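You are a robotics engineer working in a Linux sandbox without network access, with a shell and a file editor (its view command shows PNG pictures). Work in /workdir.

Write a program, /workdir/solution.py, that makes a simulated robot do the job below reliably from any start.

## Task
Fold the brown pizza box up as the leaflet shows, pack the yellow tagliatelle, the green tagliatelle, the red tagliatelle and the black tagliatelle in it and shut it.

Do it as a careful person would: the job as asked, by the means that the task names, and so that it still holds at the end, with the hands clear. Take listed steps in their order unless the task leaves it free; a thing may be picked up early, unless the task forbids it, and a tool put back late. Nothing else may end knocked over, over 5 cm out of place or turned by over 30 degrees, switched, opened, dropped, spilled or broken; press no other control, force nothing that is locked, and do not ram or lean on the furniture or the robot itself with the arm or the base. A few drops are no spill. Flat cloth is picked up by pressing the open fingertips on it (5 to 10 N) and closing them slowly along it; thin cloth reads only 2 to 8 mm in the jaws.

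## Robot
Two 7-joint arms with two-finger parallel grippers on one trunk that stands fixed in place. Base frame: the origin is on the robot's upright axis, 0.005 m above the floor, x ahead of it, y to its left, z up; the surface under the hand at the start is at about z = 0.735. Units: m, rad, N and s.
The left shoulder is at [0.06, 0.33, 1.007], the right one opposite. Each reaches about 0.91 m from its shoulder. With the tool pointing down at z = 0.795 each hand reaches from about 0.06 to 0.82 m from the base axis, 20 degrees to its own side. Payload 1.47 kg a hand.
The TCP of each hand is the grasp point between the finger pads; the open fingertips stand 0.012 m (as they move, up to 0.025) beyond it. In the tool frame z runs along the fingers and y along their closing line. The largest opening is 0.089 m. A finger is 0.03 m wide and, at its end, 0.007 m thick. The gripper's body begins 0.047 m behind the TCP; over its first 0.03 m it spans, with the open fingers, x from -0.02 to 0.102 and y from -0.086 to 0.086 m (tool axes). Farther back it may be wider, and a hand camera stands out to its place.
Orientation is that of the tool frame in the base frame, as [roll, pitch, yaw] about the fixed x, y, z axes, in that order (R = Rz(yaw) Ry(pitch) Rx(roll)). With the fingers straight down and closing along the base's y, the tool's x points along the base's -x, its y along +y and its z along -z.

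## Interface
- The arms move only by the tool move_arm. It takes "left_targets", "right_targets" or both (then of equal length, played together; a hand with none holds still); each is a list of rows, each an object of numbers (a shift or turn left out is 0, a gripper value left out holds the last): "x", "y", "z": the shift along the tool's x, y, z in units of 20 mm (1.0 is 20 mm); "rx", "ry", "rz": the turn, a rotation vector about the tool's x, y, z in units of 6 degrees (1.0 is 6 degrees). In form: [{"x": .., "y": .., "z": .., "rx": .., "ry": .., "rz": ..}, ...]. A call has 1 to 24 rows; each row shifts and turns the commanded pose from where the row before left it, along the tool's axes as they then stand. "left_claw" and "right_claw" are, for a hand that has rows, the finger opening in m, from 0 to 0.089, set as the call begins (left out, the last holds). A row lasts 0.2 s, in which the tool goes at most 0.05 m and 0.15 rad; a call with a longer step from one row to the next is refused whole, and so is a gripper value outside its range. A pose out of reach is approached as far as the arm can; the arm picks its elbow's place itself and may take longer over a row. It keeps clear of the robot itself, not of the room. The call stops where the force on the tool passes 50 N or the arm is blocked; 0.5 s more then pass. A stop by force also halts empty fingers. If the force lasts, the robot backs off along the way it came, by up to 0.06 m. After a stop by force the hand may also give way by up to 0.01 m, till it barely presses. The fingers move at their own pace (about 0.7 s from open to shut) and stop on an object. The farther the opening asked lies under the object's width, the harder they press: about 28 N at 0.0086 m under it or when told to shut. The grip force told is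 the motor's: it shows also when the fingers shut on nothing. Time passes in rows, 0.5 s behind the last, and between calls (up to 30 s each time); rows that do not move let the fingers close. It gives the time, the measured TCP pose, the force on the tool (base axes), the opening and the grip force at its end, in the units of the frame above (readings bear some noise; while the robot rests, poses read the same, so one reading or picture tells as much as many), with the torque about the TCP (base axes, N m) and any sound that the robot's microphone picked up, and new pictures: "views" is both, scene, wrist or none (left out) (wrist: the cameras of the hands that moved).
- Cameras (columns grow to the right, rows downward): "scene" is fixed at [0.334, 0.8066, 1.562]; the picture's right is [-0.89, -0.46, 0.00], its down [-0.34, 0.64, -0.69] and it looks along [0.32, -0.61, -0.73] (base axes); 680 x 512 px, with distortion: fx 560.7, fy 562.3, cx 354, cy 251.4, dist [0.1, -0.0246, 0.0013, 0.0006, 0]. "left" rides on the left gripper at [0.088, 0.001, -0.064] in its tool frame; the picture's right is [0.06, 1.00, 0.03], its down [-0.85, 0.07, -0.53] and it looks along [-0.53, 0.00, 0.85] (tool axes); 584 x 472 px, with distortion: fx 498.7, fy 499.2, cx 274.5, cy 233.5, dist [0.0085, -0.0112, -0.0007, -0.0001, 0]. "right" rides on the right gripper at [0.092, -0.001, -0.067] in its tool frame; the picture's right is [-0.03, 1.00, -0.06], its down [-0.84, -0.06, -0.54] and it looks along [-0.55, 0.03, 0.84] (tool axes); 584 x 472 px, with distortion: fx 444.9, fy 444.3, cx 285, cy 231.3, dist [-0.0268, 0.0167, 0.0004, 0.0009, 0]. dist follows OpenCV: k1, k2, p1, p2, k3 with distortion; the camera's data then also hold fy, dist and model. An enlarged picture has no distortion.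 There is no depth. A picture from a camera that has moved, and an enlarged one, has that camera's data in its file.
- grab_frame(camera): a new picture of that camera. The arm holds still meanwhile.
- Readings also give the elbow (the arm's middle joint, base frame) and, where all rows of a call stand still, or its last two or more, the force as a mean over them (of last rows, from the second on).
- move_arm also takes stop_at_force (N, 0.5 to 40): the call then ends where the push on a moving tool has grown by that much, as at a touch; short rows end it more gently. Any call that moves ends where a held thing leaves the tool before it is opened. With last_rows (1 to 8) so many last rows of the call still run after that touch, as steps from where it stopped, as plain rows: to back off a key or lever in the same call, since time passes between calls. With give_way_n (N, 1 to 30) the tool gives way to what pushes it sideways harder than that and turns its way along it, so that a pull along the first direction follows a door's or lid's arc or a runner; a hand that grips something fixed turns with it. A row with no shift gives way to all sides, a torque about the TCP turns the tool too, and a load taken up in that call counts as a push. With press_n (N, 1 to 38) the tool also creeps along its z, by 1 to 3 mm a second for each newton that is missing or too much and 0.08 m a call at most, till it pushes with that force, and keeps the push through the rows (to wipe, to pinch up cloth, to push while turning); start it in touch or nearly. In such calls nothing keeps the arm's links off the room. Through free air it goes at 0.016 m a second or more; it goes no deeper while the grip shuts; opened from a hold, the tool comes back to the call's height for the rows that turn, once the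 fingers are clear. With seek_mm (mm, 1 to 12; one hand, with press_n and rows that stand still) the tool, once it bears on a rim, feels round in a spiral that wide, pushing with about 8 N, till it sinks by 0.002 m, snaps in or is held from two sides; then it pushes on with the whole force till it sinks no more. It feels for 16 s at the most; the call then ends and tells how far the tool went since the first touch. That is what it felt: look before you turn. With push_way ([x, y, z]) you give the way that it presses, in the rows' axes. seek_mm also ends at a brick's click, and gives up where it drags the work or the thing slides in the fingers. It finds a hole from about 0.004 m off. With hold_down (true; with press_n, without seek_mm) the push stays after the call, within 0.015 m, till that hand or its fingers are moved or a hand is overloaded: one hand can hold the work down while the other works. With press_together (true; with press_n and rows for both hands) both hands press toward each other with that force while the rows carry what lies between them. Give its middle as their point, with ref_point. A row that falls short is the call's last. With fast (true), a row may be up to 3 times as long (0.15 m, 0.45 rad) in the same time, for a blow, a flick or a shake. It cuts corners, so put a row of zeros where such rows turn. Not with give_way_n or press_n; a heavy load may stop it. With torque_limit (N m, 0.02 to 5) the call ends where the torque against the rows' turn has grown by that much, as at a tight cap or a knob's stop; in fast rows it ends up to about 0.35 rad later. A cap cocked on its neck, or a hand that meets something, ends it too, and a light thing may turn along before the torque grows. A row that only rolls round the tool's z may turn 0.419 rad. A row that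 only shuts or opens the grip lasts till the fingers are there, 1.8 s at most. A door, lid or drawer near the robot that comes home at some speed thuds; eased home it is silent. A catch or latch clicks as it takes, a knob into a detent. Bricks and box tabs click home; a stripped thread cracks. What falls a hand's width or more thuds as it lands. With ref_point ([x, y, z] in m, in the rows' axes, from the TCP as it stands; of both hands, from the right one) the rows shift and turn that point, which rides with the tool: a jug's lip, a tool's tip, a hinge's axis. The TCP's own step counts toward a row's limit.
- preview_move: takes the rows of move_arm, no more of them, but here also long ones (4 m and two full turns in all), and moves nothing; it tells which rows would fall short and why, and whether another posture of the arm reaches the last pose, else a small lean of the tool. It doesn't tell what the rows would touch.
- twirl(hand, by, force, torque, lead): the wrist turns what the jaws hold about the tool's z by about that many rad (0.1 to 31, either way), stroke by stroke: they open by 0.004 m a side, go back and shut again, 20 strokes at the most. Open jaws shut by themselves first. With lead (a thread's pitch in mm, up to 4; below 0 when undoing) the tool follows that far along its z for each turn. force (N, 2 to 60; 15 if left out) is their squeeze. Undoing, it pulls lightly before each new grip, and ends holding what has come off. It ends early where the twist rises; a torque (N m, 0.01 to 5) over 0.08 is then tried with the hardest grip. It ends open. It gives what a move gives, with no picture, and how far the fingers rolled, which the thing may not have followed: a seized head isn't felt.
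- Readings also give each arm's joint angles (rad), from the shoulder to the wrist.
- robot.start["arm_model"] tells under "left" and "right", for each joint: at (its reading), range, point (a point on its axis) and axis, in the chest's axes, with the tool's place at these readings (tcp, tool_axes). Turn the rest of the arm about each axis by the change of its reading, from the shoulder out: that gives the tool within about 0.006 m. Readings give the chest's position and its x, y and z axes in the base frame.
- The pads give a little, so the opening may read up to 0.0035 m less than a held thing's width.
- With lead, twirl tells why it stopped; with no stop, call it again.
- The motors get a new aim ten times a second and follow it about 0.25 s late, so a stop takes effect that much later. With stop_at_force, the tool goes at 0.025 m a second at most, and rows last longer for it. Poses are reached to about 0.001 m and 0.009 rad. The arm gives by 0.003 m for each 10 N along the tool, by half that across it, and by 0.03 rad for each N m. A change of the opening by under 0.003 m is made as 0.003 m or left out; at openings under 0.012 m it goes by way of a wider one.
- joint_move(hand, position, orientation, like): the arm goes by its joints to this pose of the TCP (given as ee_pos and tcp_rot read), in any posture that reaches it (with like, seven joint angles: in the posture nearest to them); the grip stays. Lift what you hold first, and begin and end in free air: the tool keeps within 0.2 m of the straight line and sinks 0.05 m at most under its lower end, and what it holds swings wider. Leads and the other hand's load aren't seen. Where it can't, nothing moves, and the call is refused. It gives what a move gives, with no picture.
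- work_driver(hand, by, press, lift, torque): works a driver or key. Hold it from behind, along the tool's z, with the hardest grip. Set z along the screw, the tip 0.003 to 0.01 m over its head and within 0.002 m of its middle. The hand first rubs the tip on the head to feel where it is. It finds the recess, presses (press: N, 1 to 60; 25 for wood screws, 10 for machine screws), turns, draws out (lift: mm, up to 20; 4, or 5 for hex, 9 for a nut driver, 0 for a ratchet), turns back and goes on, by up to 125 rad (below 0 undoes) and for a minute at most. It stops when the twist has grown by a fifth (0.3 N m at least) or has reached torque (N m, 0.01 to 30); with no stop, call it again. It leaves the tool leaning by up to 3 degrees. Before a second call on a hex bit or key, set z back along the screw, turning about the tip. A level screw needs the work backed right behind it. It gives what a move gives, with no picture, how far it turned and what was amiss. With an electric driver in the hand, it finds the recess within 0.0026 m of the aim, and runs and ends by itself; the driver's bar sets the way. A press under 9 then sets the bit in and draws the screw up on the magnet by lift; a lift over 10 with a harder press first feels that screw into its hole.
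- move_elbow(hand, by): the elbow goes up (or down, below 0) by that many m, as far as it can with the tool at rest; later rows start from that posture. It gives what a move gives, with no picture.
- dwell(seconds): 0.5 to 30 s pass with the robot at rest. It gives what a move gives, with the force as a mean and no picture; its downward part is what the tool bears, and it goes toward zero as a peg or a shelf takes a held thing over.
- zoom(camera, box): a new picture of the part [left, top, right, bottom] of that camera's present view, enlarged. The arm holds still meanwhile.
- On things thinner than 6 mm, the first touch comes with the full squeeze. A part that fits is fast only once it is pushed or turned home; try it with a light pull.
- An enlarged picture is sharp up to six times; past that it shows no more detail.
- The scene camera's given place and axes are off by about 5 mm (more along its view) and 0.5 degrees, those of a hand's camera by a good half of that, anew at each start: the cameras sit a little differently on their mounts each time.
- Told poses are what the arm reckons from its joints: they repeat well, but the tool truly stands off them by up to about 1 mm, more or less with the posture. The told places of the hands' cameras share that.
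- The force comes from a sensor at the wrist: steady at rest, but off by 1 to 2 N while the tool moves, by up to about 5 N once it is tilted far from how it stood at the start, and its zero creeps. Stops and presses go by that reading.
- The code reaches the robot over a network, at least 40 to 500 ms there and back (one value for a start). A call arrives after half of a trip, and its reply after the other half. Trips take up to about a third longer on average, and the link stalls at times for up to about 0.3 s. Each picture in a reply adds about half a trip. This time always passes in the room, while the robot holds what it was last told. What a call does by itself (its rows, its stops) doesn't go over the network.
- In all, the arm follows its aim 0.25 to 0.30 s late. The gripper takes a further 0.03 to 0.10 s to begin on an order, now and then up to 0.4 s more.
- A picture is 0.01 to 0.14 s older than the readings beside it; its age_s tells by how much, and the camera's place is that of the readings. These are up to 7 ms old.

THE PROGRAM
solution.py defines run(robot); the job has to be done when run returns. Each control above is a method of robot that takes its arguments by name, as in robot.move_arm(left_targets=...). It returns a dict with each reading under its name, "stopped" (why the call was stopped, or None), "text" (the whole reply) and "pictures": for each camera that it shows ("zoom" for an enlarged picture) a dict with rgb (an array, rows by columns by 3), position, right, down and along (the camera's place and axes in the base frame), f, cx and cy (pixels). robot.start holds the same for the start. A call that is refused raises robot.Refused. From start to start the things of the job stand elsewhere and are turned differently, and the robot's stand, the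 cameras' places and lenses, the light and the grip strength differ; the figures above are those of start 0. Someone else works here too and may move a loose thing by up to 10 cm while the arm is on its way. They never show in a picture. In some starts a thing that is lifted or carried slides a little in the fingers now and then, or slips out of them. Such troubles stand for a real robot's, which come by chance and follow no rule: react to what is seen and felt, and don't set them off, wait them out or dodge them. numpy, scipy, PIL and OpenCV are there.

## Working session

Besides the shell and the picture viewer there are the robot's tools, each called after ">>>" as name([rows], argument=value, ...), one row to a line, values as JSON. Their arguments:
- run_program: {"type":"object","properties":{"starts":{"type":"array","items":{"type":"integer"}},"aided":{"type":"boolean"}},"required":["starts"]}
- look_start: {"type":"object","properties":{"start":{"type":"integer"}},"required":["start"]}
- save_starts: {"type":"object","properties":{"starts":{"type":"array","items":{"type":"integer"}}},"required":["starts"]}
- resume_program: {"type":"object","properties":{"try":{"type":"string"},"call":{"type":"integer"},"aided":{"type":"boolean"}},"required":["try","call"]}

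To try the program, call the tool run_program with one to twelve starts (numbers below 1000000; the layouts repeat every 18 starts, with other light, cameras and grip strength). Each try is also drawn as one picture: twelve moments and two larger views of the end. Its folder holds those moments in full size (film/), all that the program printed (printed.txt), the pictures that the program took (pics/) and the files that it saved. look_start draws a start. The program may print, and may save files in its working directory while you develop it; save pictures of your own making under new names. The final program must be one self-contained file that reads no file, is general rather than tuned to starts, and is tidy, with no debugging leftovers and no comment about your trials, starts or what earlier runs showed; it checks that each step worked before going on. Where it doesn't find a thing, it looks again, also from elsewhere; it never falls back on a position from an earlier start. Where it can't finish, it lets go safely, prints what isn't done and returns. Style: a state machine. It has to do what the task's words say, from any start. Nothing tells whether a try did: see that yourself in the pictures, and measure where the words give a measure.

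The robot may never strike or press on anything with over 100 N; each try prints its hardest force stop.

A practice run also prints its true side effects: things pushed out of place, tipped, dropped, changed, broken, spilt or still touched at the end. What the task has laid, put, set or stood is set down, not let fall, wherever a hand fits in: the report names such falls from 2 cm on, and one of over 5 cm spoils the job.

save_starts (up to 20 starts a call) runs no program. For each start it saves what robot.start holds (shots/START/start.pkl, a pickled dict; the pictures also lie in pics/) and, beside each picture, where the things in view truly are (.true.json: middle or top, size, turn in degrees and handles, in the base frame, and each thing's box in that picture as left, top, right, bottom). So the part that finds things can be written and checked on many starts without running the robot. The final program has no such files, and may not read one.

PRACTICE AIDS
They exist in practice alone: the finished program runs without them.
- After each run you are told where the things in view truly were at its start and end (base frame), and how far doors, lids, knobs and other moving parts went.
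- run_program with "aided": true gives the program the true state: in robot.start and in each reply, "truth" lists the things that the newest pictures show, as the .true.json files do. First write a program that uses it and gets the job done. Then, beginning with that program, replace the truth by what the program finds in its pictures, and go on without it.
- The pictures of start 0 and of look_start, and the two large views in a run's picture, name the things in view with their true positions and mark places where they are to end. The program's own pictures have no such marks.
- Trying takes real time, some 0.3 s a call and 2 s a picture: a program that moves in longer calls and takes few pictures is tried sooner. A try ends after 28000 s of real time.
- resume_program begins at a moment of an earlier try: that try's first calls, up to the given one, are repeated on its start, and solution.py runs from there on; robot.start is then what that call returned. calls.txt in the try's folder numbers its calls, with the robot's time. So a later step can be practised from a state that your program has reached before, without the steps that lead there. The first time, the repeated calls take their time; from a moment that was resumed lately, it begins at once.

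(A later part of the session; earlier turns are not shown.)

>>> run_program(starts=[4,7], aided=true)

```text
start 4: the program ran to its end; ended at 230 s after 113 calls; force stops 0; side effects: gift box is still touched; picture: runs/036_start4/film.png
truly, at the start (base frame, m): brown pizza box middle [0.61, 0.265, 0.74], turned 29.0 degrees; tagliatelle middle [0.6, -0.186, 0.752], turned 76.0 degrees; brown pizza box inside top [0.609, 0.266, 0.742], turned 29.0 degrees; tagliatelle middle [0.681, -0.094, 0.752], turned -146.0 degrees; tagliatelle middle [0.57, 0.007, 0.752], turned 27.0 degrees; tagliatelle middle [0.799, -0.108, 0.752], turned -153.0 degrees; brown pizza box left back ear middle [0.461, 0.311, 0.74], turned to 0.0 degrees (shut 90.0, open 0.0); brown pizza box left side middle [0.515, 0.213, 0.74], turned to 0.0 degrees (shut 90.0, open 0.0); brown pizza box left lid wing middle [0.416, 0.415, 0.74], turned to 0.0 degrees (shut 90.0, open 0.0); brown pizza box back wall middle [0.555, 0.364, 0.74], turned to -0.0 degrees (shut 90.0, open 0.0); yellow salt vial middle [0.68, -0.29, 0.794], turned -80.0 degrees; brown pizza box left front ear middle [0.569, 0.114, 0.74], turned to -0.0 degrees (shut 90.0, open 0.0); brown pizza box lid middle [0.503, 0.459, 0.74], turned to -0.0 degrees (shut 90.0, open 0.0); brown pizza box front wall middle [0.664, 0.166, 0.74], turned to -0.0 degrees (shut 90.0, open 0.0); brown pizza box right back ear middle [0.65, 0.416, 0.74], turned to 0.0 degrees (shut 90.0, open 0.0); brown pizza box wall top middle [0.679, 0.139, 0.74], turned to -0.0 degrees (shut 90.0, open 0.0)
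truly, at the end (base frame, m): brown pizza box middle [0.58, 0.286, 0.74], turned 5.0 degrees; brown pizza box inside top [0.58, 0.288, 0.742], turned 5.0 degrees; tagliatelle middle [0.799, -0.108, 0.752], turned -153.0 degrees; brown pizza box left back ear middle [0.519, 0.365, 0.769], turned to 88.7 degrees (shut 90.0, open 0.0); brown pizza box back wall middle [0.571, 0.399, 0.74], turned to 0.0 degrees (shut 90.0, open 0.0); brown pizza box right back ear middle [0.627, 0.374, 0.769], turned to 87.7 degrees (shut 90.0, open 0.0); brown pizza box left front ear middle [0.532, 0.197, 0.769], turned to 85.8 degrees (shut 90.0, open 0.0); brown pizza box right front ear middle [0.641, 0.205, 0.769], turned to 84.8 degrees (shut 90.0, open 0.0); brown pizza box front wall middle [0.589, 0.173, 0.744], turned to 7.3 degrees (shut 90.0, open 0.0); brown pizza box left side middle [0.497, 0.279, 0.767], turned to 85.4 degrees (shut 90.0, open 0.0); brown pizza box right side middle [0.663, 0.293, 0.767], turned to 85.6 degrees (shut 90.0, open 0.0); brown pizza box inner wall middle [0.593, 0.122, 0.766], turned to 38.5 degrees (shut 90.0, open 0.0); brown pizza box wall top middle [0.591, 0.144, 0.747], turned to -0.5 degrees (shut 90.0, open 0.0); brown pizza box lid middle [0.562, 0.507, 0.74], turned to -0.0 degrees (shut 90.0, open 0.0); brown pizza box left lid wing middle [0.465, 0.502, 0.74], turned to 0.1 degrees (shut 90.0, open 0.0); brown pizza box right lid wing middle [0.66, 0.518, 0.74], turned to 0.1 degrees (shut 90.0, open 0.0)
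truly, parts that move: brown pizza box left back ear turns from 90 (shut) to 0 (open) degrees: 0 at the start, -78.9 to 168.4 on the way, 88.7 at the end; brown pizza box left side turns from 90 (shut) to 0 (open) degrees: 0 at the start, 0 to 162 on the way, 85.4 at the end; brown pizza box left lid wing turns from 90 (shut) to 0 (open) degrees: 0 at the start, 0 to 0.1 on the way, 0.1 at the end; brown pizza box back wall turns from 90 (shut) to 0 (open) degrees: -0 at the start, -0 to -0 on the way, 0 at the end; brown pizza box left front ear turns from 90 (shut) to 0 (open) degrees: -0 at the start, -78.9 to 163.2 on the way, 85.8 at the end; brown pizza box lid turns from 90 (shut) to 0 (open) degrees: -0 at the start, -0 to -0 on the way, -0 at the end; brown pizza box front wall turns from 90 (shut) to 0 (open) degrees: -0 at the start, -0.1 to 7.3 on the way, 7.3 at the end; brown pizza box right back ear turns from 90 (shut) to 0 (open) degrees: 0 at the start, -78.9 to 167.4 on the way, 87.7 at the end

start 7: the program ran to its end; ended at 300 s after 148 calls; force stops 1, the hardest at 50 N; side effects: gift box is still touched; gift box front is still touched; gift box inner is still touched; picture: runs/036_start7/film.png
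truly, at the start (base frame, m): brown pizza box middle [0.502, 0.117, 0.736], turned 21.0 degrees; tagliatelle middle [0.445, -0.412, 0.747], turned 85.0 degrees; brown pizza box inside top [0.501, 0.119, 0.737], turned 21.0 degrees; tagliatelle middle [0.543, -0.268, 0.747], turned 114.0 degrees; tagliatelle middle [0.523, -0.202, 0.747], turned -39.0 degrees; tagliatelle middle [0.42, -0.135, 0.747], turned 63.0 degrees; brown pizza box front wall middle [0.542, 0.011, 0.736], turned to -0.0 degrees (shut 90.0, open 0.0); brown pizza box wall top middle [0.553, -0.017, 0.736], turned to -0.0 degrees (shut 90.0, open 0.0); brown pizza box inner wall middle [0.563, -0.044, 0.736], turned to -0.0 degrees (shut 90.0, open 0.0); black salt vial middle [0.587, -0.449, 0.789], turned 49.0 degrees; brown pizza box right front ear middle [0.643, 0.05, 0.736], turned to -0.0 degrees (shut 90.0, open 0.0); brown pizza box left front ear middle [0.441, -0.027, 0.736], turned to -0.0 degrees (shut 90.0, open 0.0); brown pizza box right side middle [0.603, 0.156, 0.736], turned to -0.0 degrees (shut 90.0, open 0.0); brown pizza box left side middle [0.401, 0.078, 0.736], turned to -0.0 degrees (shut 90.0, open 0.0); red salt vial middle [0.484, -0.547, 0.789], turned 156.0 degrees; pizza box leaflet middle [0.828, 0.086, 0.867], turned -74.0 degrees
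truly, at the end (base frame, m): brown pizza box middle [0.442, 0.045, 0.737], turned -3.0 degrees; tagliatelle middle [0.445, -0.412, 0.747], turned 85.0 degrees; brown pizza box inside top [0.442, 0.047, 0.738], turned -3.0 degrees; tagliatelle middle [0.42, -0.135, 0.747], turned 63.0 degrees; brown pizza box front wall middle [0.437, -0.041, 0.763], turned to 90.5 degrees (shut 90.0, open 0.0); brown pizza box inner wall middle [0.438, -0.035, 0.766], turned to 119.1 degrees (shut 90.0, open 0.0); brown pizza box wall top middle [0.438, -0.038, 0.791], turned to 60.4 degrees (shut 90.0, open 0.0); brown pizza box right front ear middle [0.491, -0.041, 0.764], turned to 90.0 degrees (shut 90.0, open 0.0); brown pizza box left side middle [0.36, 0.05, 0.763], turned to 88.0 degrees (shut 90.0, open 0.0); brown pizza box right side middle [0.524, 0.041, 0.763], turned to 88.0 degrees (shut 90.0, open 0.0); brown pizza box left back ear middle [0.394, 0.132, 0.765], turned to 87.8 degrees (shut 90.0, open 0.0); brown pizza box right back ear middle [0.5, 0.126, 0.765], turned to 87.8 degrees (shut 90.0, open 0.0); brown pizza box back wall middle [0.448, 0.158, 0.737], turned to -0.6 degrees (shut 90.0, open 0.0); brown pizza box left lid wing middle [0.357, 0.275, 0.737], turned to 0.0 degrees (shut 90.0, open 0.0); brown pizza box lid middle [0.454, 0.266, 0.737], turned to -0.0 degrees (shut 90.0, open 0.0); brown pizza box lid flap middle [0.46, 0.369, 0.736], turned to 0.1 degrees (shut 90.0, open 0.0)
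truly, parts that move: brown pizza box front wall turns from 90 (shut) to 0 (open) degrees: -0 at the start, -0.2 to 90.7 on the way, 90.5 at the end; brown pizza box wall top turns from 90 (shut) to 0 (open) degrees: -0 at the start, -0.3 to 60.4 on the way, 60.4 at the end; brown pizza box inner wall turns from 90 (shut) to 0 (open) degrees: -0 at the start, -0 to 125.9 on the way, 119.1 at the end; brown pizza box right front ear turns from 90 (shut) to 0 (open) degrees: -0 at the start, -75.5 to 160.8 on the way, 90 at the end; brown pizza box left front ear turns from 90 (shut) to 0 (open) degrees: -0 at the start, -73.2 to 161.6 on the way, 90 at the end; brown pizza box right side turns from 90 (shut) to 0 (open) degrees: -0 at the start, -0 to 160.9 on the way, 88 at the end; brown pizza box left side turns from 90 (shut) to 0 (open) degrees: -0 at the start, -0 to 160.3 on the way, 88 at the end; brown pizza box back wall turns from 90 (shut) to 0 (open) degrees: -0 at the start, -2.1 to 0.4 on the way, -0.6 at the end
```

```bash
cd /workdir; for d in $(ls -d runs/*|tail -2); do echo $d; grep -v -E "table|rest|ear |locate|nudge|card" $d/log.txt | cut -c1-150; done
```

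```text
runs/036_start4
== 0 0 survey real0
   ! 11 right hand out of reach, approached as far as the arm can: row 7 (row 7: the arm is stretched; short by 0.02 m and 0.052 rad)
   ! 12 right hand out of reach, approached as far as the arm can: row 1 (row 1: the arm is stretched; short by 0.034 m and 0.087 rad)
13 survey err(0.7 -0.9)0.1 moved (0 0) 0.0 sup207 c0.76
== 1 13 slide real11
station (141 256 0) 25 -> (107 280 0) 0 cost 687 gap 20
20 t32 hold r(-1.4 -169.2 7.0) F(1.7 -0.5 12.8) lF(-2 1 15) 
21 t36 slid l(155.3 186.2 3.0) F(-5.1 -0.2 12.9) r(-1.4 -169.2 7.2) F(6.5 -5.8 19.8) err(69.9 -17.3)-20.9 
FAILED the flat box did not come along
station (110 275 0) 4 -> (107 280 0) 0 cost 685 gap 20
31 t57 hold r(-0.4 -171.0 2.6) F(1.3 -0.0 13.7) 
32 t61 slid l(19.6 215.3 2.4) F(-6.3 -4.1 17.0) r(-0.4 -171.0 2.7) F(6.4 -1.6 16.2) err(11.1 -0.5)-2.9 
== 2 36 raise_side 1 real69
39 t75 hold r(-1.5 -60.3 4.5) F(-0.9 1.2 20.9) lF(0 -0 -0) 
44 t82 loaded l(149.4 -59.0 5.1) F(12.4 -0.7 0.0) err(0.0 0.3)0.1 Rs=5 
45 t84 pry l(147.3 -59.0 16.2) F(16.8 -0.8 0.3) rF(-5 -1 34) Rs=17 
46 t85 pry l(141.5 -59.3 29.0) F(14.0 -0.2 3.7) Rs=33 
47 t88 pried l(110.4 -59.2 52.0) F(6.7 1.1 12.9) Rs=76 
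48 t89 off l(142.2 -59.9 51.0) F(0.0 0.0 -0.1) Rs=36 
50 t96 folded l(65.0 -4.6 33.6) F(6.0 -0.1 2.1) RBe=-2 RFe=-2 Rs=136 
51 t98 crushed l(53.0 -4.6 17.2) F(13.5 -0.8 14.7) RBe=-79 RFe=-79 Rs=162 
53 t102 side l(129.8 29.1 98.4) F(0.2 0.1 0.0) RBe=-38 RFe=-38 Rs=85 
== 3 53 raise_side -1 real109
58 t112 loaded l(-148.2 -59.4 -14.2) F(-9.1 -0.2 3.3) rF(-2 1 32) err(1.5 0.4)-0.3 
59 t113 pry l(-147.5 -58.6 -5.7) F(-12.3 -1.7 -1.2) rF(2 3 30) err(2.5 0.5)-0.3 Ls=9 
60 t115 pry l(-144.5 -58.1 5.6) F(-13.6 -0.1 0.2) Ls=21 
61 t117 pried l(-115.7 -58.4 32.5) F(-3.9 -1.2 1.6) err(3.0 0.3)-0.3 Ls=68 
62 t119 off l(-152.3 -58.3 45.0) F(0.3 0.2 -0.2) Ls=31 
64 t124 folded l(-63.6 -4.7 32.1) F(-5.3 -1.1 2.7) LBe=-3 LFe=-3 Ls=136 
65 t127 crushed l(-52.7 -4.9 14.8) F(-8.8 -0.5 21.5) rF(6 4 28) LBe=-79 LFe=-79 Ls=162 
67 t130 side l(-130.4 28.9 100.4) F(0.4 0.4 -0.2) LBe=-38 LFe=-38 Ls=84 
== 4 67 back_ears real146
== 5 75 front_ears real175
78 t161 hold r(-1.7 -175.8 4.1) F(-0.9 -1.3 15.0) err(-3.2 -0.7)-0.5 
== 6 92 raise_front real222
96 t203 hold l(-1.2 50.6 2.8) F(-4.1 0.7 28.7) rF(0 0 -0) Ls=85 
104 t216 loaded r(1.7 -203.5 4.3) F(-3.4 -11.2 5.7) 
105 t217 pry r(2.0 -202.6 12.5) F(-1.8 -16.9 2.0) err(0.3 -1.7)-0.1 I=5 T=4 
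106 t218 pry r(2.5 -196.9 26.9) F(-2.3 -16.6 4.9) lF(-3 4 35) err(0.2 -1.3)0.9 I=14 T=12 
107 t221 pried r(2.4 -152.8 56.1) F(2.7 -2.5 7.1) I=81 T=8 
108 t222 off r(-1.5 -190.2 62.1) F(0.1 -0.1 0.1) I=38 T=0 
109 t223 free r(1.7 -219.4 7.0) F(0.2 -0.5 -0.3) 
110 t224 wall r(-1.8 -201.8 7.6) F(0.4 -0.0 -0.4) 
111 t226 wall r(-1.0 -181.8 36.0) F(0.4 -0.8 -0.5) F=6 I=48 T=4 
112 t230 wall r(-1.4 -84.6 75.6) F(0.2 -0.0 0.2) I=38 T=-0 
FAILED the front wall did not come up
runs/036_start7
== 0 0 survey real0
12 survey err(1.2 1.8)0.3 moved (0 0) 0.0 sup212 c0.71
== 1 12 slide real12
station (162 124 0) 24 -> (107 150 0) 0 cost 563 gap 18
20 t34 hold r(-1.4 -169.4 1.9) F(0.1 1.8 15.0) lF(-0 1 10) 
21 t38 slid l(153.1 186.2 2.9) F(-4.6 -1.1 13.1) r(-1.4 -169.4 2.5) F(6.6 -4.0 18.0) err(75.0 -17.3)-19.7 
FAILED the flat box did not come along
station (118 146 0) 4 -> (107 155 0) 0 cost 561 gap 19
30 t58 hold r(-1.6 -170.6 2.4) F(-3.4 0.9 16.3) 
31 t62 slid l(21.8 214.7 3.1) F(-3.4 -5.1 13.6) r(-1.6 -170.6 2.5) F(7.0 -1.2 16.6) err(10.3 0.2)-2.7 
== 2 35 raise_side 1 real67
38 t76 hold r(-1.1 -61.1 4.2) F(-1.7 -0.9 28.1) lF(0 0 0) err(0.1 1.4)0.2 
43 t84 loaded l(149.7 -58.8 5.5) F(12.1 -0.8 -0.6) err(-0.5 1.2)0.3 Rs=5 
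44 t85 pry l(147.8 -58.2 15.4) F(17.7 -0.8 -1.8) err(-0.8 1.1)1.3 Rs=16 
45 t87 pry l(122.5 -60.5 22.0) F(0.1 0.0 0.0) Rs=2 
46 t89 pried l(59.0 -60.0 12.4) F(-0.0 0.1 0.2) 
47 t90 off l(98.6 -60.0 24.2) F(0.1 -0.1 0.4) 
FAILED a side slipped off the finger
52 t101 loaded l(149.3 -59.2 7.3) F(13.1 -1.1 0.1) Rs=9 
53 t102 pry l(146.5 -58.5 18.5) F(19.7 -0.9 0.6) rF(-6 -2 39) err(-0.8 0.8)0.7 Rs=22 
54 t104 pry l(140.5 -59.0 29.8) F(16.3 0.6 3.9) Rs=36 
55 t106 pried l(106.1 -59.5 51.6) F(7.4 2.1 14.5) Rs=81 
56 t108 off l(135.1 -60.8 50.7) F(-0.1 -0.2 0.1) Rs=40 
58 t114 folded l(65.6 -4.1 34.4) F(6.7 0.7 2.7) Rs=135 
59 t117 crushed l(54.3 -4.1 17.7) F(10.8 -0.2 19.4) RBe=-75 RFe=-76 Rs=161 
61 t121 side l(131.0 30.4 98.4) F(0.0 -0.1 0.2) RBe=-36 RFe=-36 Rs=83 
== 3 61 raise_side -1 real130
66 t131 loaded l(-148.5 -58.9 -13.6) F(-8.9 0.0 2.7) rF(-3 0 36) err(0.7 1.3)0.2 
67 t132 pry l(-147.8 -58.2 -5.0) F(-11.2 -0.3 -2.8) err(1.1 0.5)0.2 Ls=9 
68 t134 pry l(-145.1 -57.9 5.3) F(-13.2 -0.7 -2.1) rF(2 2 34) err(1.2 0.4)-0.8 Ls=20 
69 t136 pried l(-119.9 -58.0 33.1) F(-7.5 0.5 2.8) err(3.3 1.1)-0.8 Ls=62 
70 t138 off l(-154.6 -59.0 45.7) F(0.0 -0.1 0.0) Ls=28 
72 t144 folded l(-65.8 -4.5 30.4) F(-7.3 0.3 3.5) Ls=135 
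73 t147 crushed l(-56.0 -4.7 15.6) F(-10.4 -0.8 22.6) LBe=-73 LFe=-73 Ls=160 
75 t150 side l(-130.0 29.8 100.2) F(0.4 -0.3 0.0) LBe=-34 LFe=-34 Ls=82 
== 4 75 back_ears real167
== 5 83 front_ears real194
86 t180 hold r(-0.9 -176.0 4.5) F(-0.3 -1.0 16.3) err(-3.2 0.9)0.4 
== 6 100 raise_front real239
104 t224 hold l(-0.9 50.6 4.2) F(-4.5 0.9 31.0) rF(0 1 1) err(0.5 1.3)-0.4 Ls=83 
112 t235 loaded r(0.4 -204.8 1.6) F(-1.9 -11.7 5.0) err(0.2 -4.3)0.9 
113 t236 pry r(0.9 -203.7 11.0) F(-0.6 -18.4 2.4) lF(-5 5 38) I=5 T=5 
114 t238 pry r(0.7 -199.2 24.4) F(-1.7 -17.2 4.9) I=13 T=12 
115 t240 pried r(0.2 -161.7 53.7) F(0.2 -4.3 7.3) I=69 
116 t242 off r(-1.1 -197.8 62.5) F(0.7 0.4 0.5) I=32 T=-0 
117 t244 free r(0.2 -220.1 1.3) F(0.5 -0.4 1.4) 
118 t245 wall r(-0.0 -204.5 4.4) F(-0.4 -6.0 3.8) I=36 
119 t246 wall r(-0.6 -180.4 32.1) F(0.1 -0.5 -0.2) F=8 I=44 T=5 
120 t250 wall r(-0.3 -82.4 76.0) F(-1.0 -0.4 5.5) F=70 I=73 RFe=86 T=12 
121 t254 top r(-0.0 -62.6 46.1) F(0.1 1.4 7.5) err(0.5 -4.2)0.9 F=89 I=119 LFe=89 Ls=85 RFe=89 
122 t257 released r(-0.4 -159.4 79.6) F(0.3 0.6 0.6) F=45 I=60 LFe=85 Ls=83 RFe=85 T=2 
== 7 122 roll_front real281
   ! 125 stopped in row 2 (right hand): the held thing left the tool; the commanded pose is now the measured one
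131 t271 vee r(0.7 -77.6 29.8) F(-3.3 -4.7 16.3) w26.7 lF(-1 3 35) err(-0.0 -4.1)-0.1 F=90 I=119 LFe=90 Ls=85 RFe=90 Rs=85 T=28 
132 t272 low r(0.6 -73.9 9.3) F(0.7 -1.0 4.9) w34.1 I=124 T=22 
136 t279 pinch r(-0.4 -86.0 8.2) F(2.3 -2.6 -6.8) w9.3 I=121 Ls=88 Rs=88 T=58 
== 8 138 draw_tray real312
station (115 158 0) 1 -> (110 70 0) 0 cost 564 gap 60
== 9 144 lock_tabs real326
146 t299 home r(-13.7 -93.8 4.1) F(-1.4 -0.4 13.6) w9.3 lF(0 -0 0) err(-14.5 -12.4)-0.0 I=119 T=60 
   ! 147 stopped in row 2 (right hand): the force on the tool passed its limit at 50 N (the readings are from after the stop); the commanded pose is n
FAILED the right hand was stopped on its way
```

```bash
cd /workdir; wc -l src/*.py dev/*.py; cat src/a_head.py; cat src/b_arms.py
```

```text
   62 src/a_head.py
  207 src/b_arms.py
  219 src/c_eyes.py
  128 src/d_work.py
  371 src/e_job.py
  141 dev/b_arms_old.py
   22 dev/e1.py
   29 dev/e2.py
   76 dev/e3.py
  150 dev/e4.py
    8 dev/ed.py
   91 dev/hooks.py
   90 dev/lib0.py
    8 dev/mk.py
   10 dev/mont.py
   17 dev/r.py
   47 dev/r_close.py
   41 dev/r_die.py
   11 dev/r_survey.py
   11 dev/vis.py
 1739 total
"""Fold the pizza box as its leaflet shows, pack the four tagliatelle nests in it and shut it.

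Lengths are in millimetres and angles in degrees. The box's frame has its origin on the table under
the middle of the bottom panel, y toward the lid and z up.
"""
import re

import cv2
import numpy as np
from scipy import ndimage
from scipy.optimize import least_squares
from scipy.spatial.transform import Rotation

X, Y, Z = np.eye(3)


class Failed(Exception):
    """A step that did not work."""


def vec(*values):
    return np.array(values, float)


def unit(v):
    return v / np.linalg.norm(v)


def cos(angle):
    return np.cos(np.radians(angle))


def sin(angle):
    return np.sin(np.radians(angle))


def bearing(x, y):
    return np.degrees(np.arctan2(y, x))


def turn(axis, angle):
    return Rotation.from_rotvec(unit(np.asarray(axis, float)) * np.radians(angle)).as_matrix()


def span(start, end, step):
    """Values from start (left out) to end, at most step apart."""
    return np.linspace(start, end, max(1, int(np.ceil(abs(end - start) / step))) + 1)[1:]


class Frame:
    """A place and heading on the table."""

    def __init__(self, origin, yaw):
        self.origin, self.yaw, self.axes = np.array(origin, float), yaw, turn(Z, yaw)

    def world(self, points):
        return np.asarray(points, float) @ self.axes.T + self.origin

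    def local(self, points):
        return (np.asarray(points, float) - self.origin) @ self.axes


# ---------------------------------------------------------------- the hands

SHOULDERS = {"left": vec(60, 330, 1007), "right": vec(60, -330, 1007)}
WRIST_REACH = 628.0
WIDE_OPEN = 89.0
HALF_FINGER, TIP_THICKNESS, BACK_THICKNESS = 16.0, 6.3, 14.0
CAMERA_PLACE, CAMERA_AXIS = vec(90, 0, -65), vec(-0.53, 0, 0.85)


def finger_length(opening):
    """How far the fingertips stand beyond the TCP; they swing on links 55 mm long."""
    return np.sqrt(55.0 ** 2 - (opening / 2 - 9.0) ** 2) - 30.0


def downward(yaw, lean=0.0, toward=-X):
    """The tool pointing down, turned by yaw, with the wrist leaning toward a level direction."""
    return turn(np.cross(Z, toward), lean) @ turn(Z, yaw) @ np.diag([-1.0, 1.0, -1.0])


def pointing(along, camera_side):
    return np.column_stack([camera_side, np.cross(along, camera_side), along])


def tip_droop(axes, opening=0.0):
    """How far the lowest corner of the fingertips lies under their middle."""
    return HALF_FINGER * abs(axes[2, 0]) + (opening / 2 + TIP_THICKNESS) * abs(axes[2, 1])


class Link:
    """The robot and its latest readings."""

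    def __init__(self, robot):
        self.robot, self.reading = robot, robot.start
        self.clicks = 0

    def play(self, paths, **options):
        """Leads the hands together along their paths of TCP poses; gives the reason if they were stopped."""
        while any(paths.values()):
            count = min(24, max(map(len, paths.values())))
            rows = {f"{hand.name}_targets": [hand.row(*path[k]) if k < len(path) else {} for k in range(count)]
                    for hand, path in paths.items()}
            self.reading = self.robot.move_arm(**rows, **options)
            self.clicks += self.reading["text"].count("click")
            stopped = self.reading["stopped"]
            if stopped:
                for hand in paths:
                    hand.trust_reading()
                if "left the tool" not in stopped or any(hand.carrying for hand in paths):
                    return stopped
                row = re.search(r"in row (\d+)", self.reading["text"])
                count = int(row[1]) if row else count
            paths = {hand: hand.subdivide(path[count:]) for hand, path in paths.items()}
        return None


class Hand:
    """One gripper, moved by the point between its fingertips."""

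    def __init__(self, link, name):
        self.link, self.name, self.camera = link, name, Camera()
        self.opening = self.width
        self.loaded = self.carrying = False
        self.aim, self.aim_axes = self.tcp, self.axes

    def read(self, key):
        return np.array(self.link.reading[f"{self.name}_{key}"], float)

    @property
    def tcp(self):
        return self.read("ee_pos") * 1000

    @property
    def axes(self):
        return Rotation.from_euler("xyz", self.read("tcp_rot")).as_matrix()

    @property
    def width(self):
        return float(self.read("gripper_width")) * 1000

    @property
    def tip(self):
        return self.tcp + self.axes[:, 2] * finger_length(self.width)

    @property
    def aim_tip(self):
        return self.aim + self.aim_axes[:, 2] * finger_length(self.opening)

    @property
    def force(self):
        return self.read("mean force" if f"{self.name}_mean force" in self.link.reading else "force")

    def view(self):
        return View(self.link.robot.grab_frame(camera=self.name)["pictures"][self.name], self.camera)

    def homeward(self, point):
        """The level way from a point to the shoulder."""
        return (SHOULDERS[self.name] - point) * [1, 1, 0]

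    def heading(self, point):
        return bearing(*-self.homeward(point)[:2])

    def wrist_distance(self, tip, axes):
        """How far the wrist joint is from the shoulder with the shut fingertips at this pose."""
        along = axes[:, 2]
        rest = SHOULDERS[self.name] - (tip - 272.0 * along)
        return np.hypot(rest @ along, np.linalg.norm(rest - (rest @ along) * along) - 76.0)

    def wrist_turn(self, tip, axes):
        """The tool's yaw, counted so that the camera never passes the shoulder, where the last joint ends."""
        middle = self.heading(tip) + (160 if self.name == "left" else -160)
        return (bearing(axes[1, 1] - axes[0, 0], -axes[0, 1] - axes[1, 0]) - middle + 180) % 360 + middle - 180

    def least_lean(self, tips, yaw, toward):
        """The least lean with which all these points are in reach."""
        return next((lean for lean in range(0, 50, 2)
                     if all(self.wrist_distance(tip, downward(yaw, lean, toward)) < WRIST_REACH for tip in tips)), 50)

    def trust_reading(self, share=1.0):
        """Draws the pose that the rows start from toward the measured one; for an unloaded hand."""
        error = Rotation.from_matrix(self.aim_axes.T @ self.axes).as_rotvec()
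        self.aim = self.aim + share * (self.tcp - self.aim)
        self.aim_axes = self.aim_axes @ Rotation.from_rotvec(share * error).as_matrix()
        self.loaded = False

    def subdivide(self, targets, step=45.0):
        """These TCP poses, with as many between them as the rows' limits ask for."""
        path = [(self.aim, self.aim_axes)]
        for place, axes in targets:
            start, start_axes = path[-1]
            rotation = Rotation.from_matrix(start_axes.T @ axes).as_rotvec()
            rows = max(1, np.linalg.norm(place - start) / step - 1e-6, np.linalg.norm(rotation) / 0.14 - 1e-6)
            path += [(start + k * (place - start), start_axes @ Rotation.from_rotvec(k * rotation).as_matrix())
                     for k in span(0, 1, 1 / rows)]
        return path[1:]

    def path(self, poses, step=45.0):
        return self.subdivide([(tip - axes[:, 2] * finger_length(self.opening), axes) for tip, axes in poses], step)

    def row(self, place, axes):
        rotation = Rotation.from_matrix(self.aim_axes.T @ axes).as_rotvec()
        values = [*(self.aim_axes.T @ (place - self.aim) / 20), *(np.degrees(rotation) / 6)]
        self.aim, self.aim_axes = place, axes
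        return dict(zip(("x", "y", "z", "rx", "ry", "rz"), map(float, values)))

    def follow(self, poses, opening=None, step=45.0, rest=0, **options):
        """Moves through (tip, axes) poses, then rests for some rows; gives the reason if it was stopped."""
        if opening is not None:
            self.opening = opening
            options[f"{self.name}_claw"] = float(opening) / 1000
        path = self.path(poses, step)
        return self.link.play({self: path + (path[-1:] or [(self.aim, self.aim_axes)]) * rest}, **options)

    def travel(self, poses, opening=None, **options):
        """Moves through poses that end in free air; gives how far the last one was missed."""
        if self.follow(poses, opening, **options):
            raise Failed(f"the {self.name} hand was stopped on its way")
        missed = np.linalg.norm(self.tcp - self.aim)
        self.trust_reading(1.0 if self.loaded or missed > 2 else 0.5)
        return missed

    def shifted(self, *shifts):
        return [(self.aim_tip + shift, self.aim_axes) for shift in shifts]

    def grip(self, opening):
        self.follow([], opening, rest=1)
        return self.width

    def roll_for(self, tip, axes):
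        """Rolls the tool about its own axis till it is turned as in this pose."""
        angle = self.wrist_turn(tip, axes) - self.wrist_turn(self.aim_tip, self.aim_axes)
        self.link.play({self: [(self.aim, self.aim_axes @ turn(Z, -part)) for part in span(0, angle, 23)]})
        self.trust_reading()

    def go(self, tip, axes, level, opening=None):
        """Goes to a pose in free air: up to a level, across, and down."""
        here = self.aim_tip
        poses = self.shifted((level - here[2]) * Z) if here[2] < level - 3 else []
        if abs(self.wrist_turn(tip, axes) - self.wrist_turn(here, self.aim_axes)) > 70:
            if poses:
                self.travel(poses)
            self.roll_for(tip, axes)
            poses = []
        if self.travel(poses + [(vec(*tip[:2], max(level, tip[2])), axes), (tip, axes)], opening) > 2:
            self.travel([(tip, axes)])

    def feel(self, shift, force=3.0):
        """Creeps by the shift till the tool touches something; tells whether it did."""
        return bool(self.follow(self.shifted(shift), step=2.0, stop_at_force=force))

    def press(self, direction, force, rows, poses=(), **options):
        """Pushes with a force, or with what the outstretched arm can give, through the poses and some rows more."""
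        most = np.interp(np.linalg.norm(self.homeward(self.tip)), [620, 700, 790, 840], [38, 34, 28, 24])
        way = [float(value) for value in self.aim_axes.T @ unit(direction)]
        stopped = self.follow(poses, rest=rows, press_n=float(min(force, most)), push_way=way, **options)
        self.loaded = True
        return stopped

    def bearing_down(self):
        """The way to push so that the arm, as it gives, bears straight down."""
        return unit(0.35 * unit(self.homeward(self.tip)) - Z)

    def lift_off(self, height=45.0):
        """Ends a downward push and rises."""
        back = -self.bearing_down() * min(27, 0.75 * np.linalg.norm(self.force))
        self.travel(self.shifted(back, back + height * Z), step=20)
```

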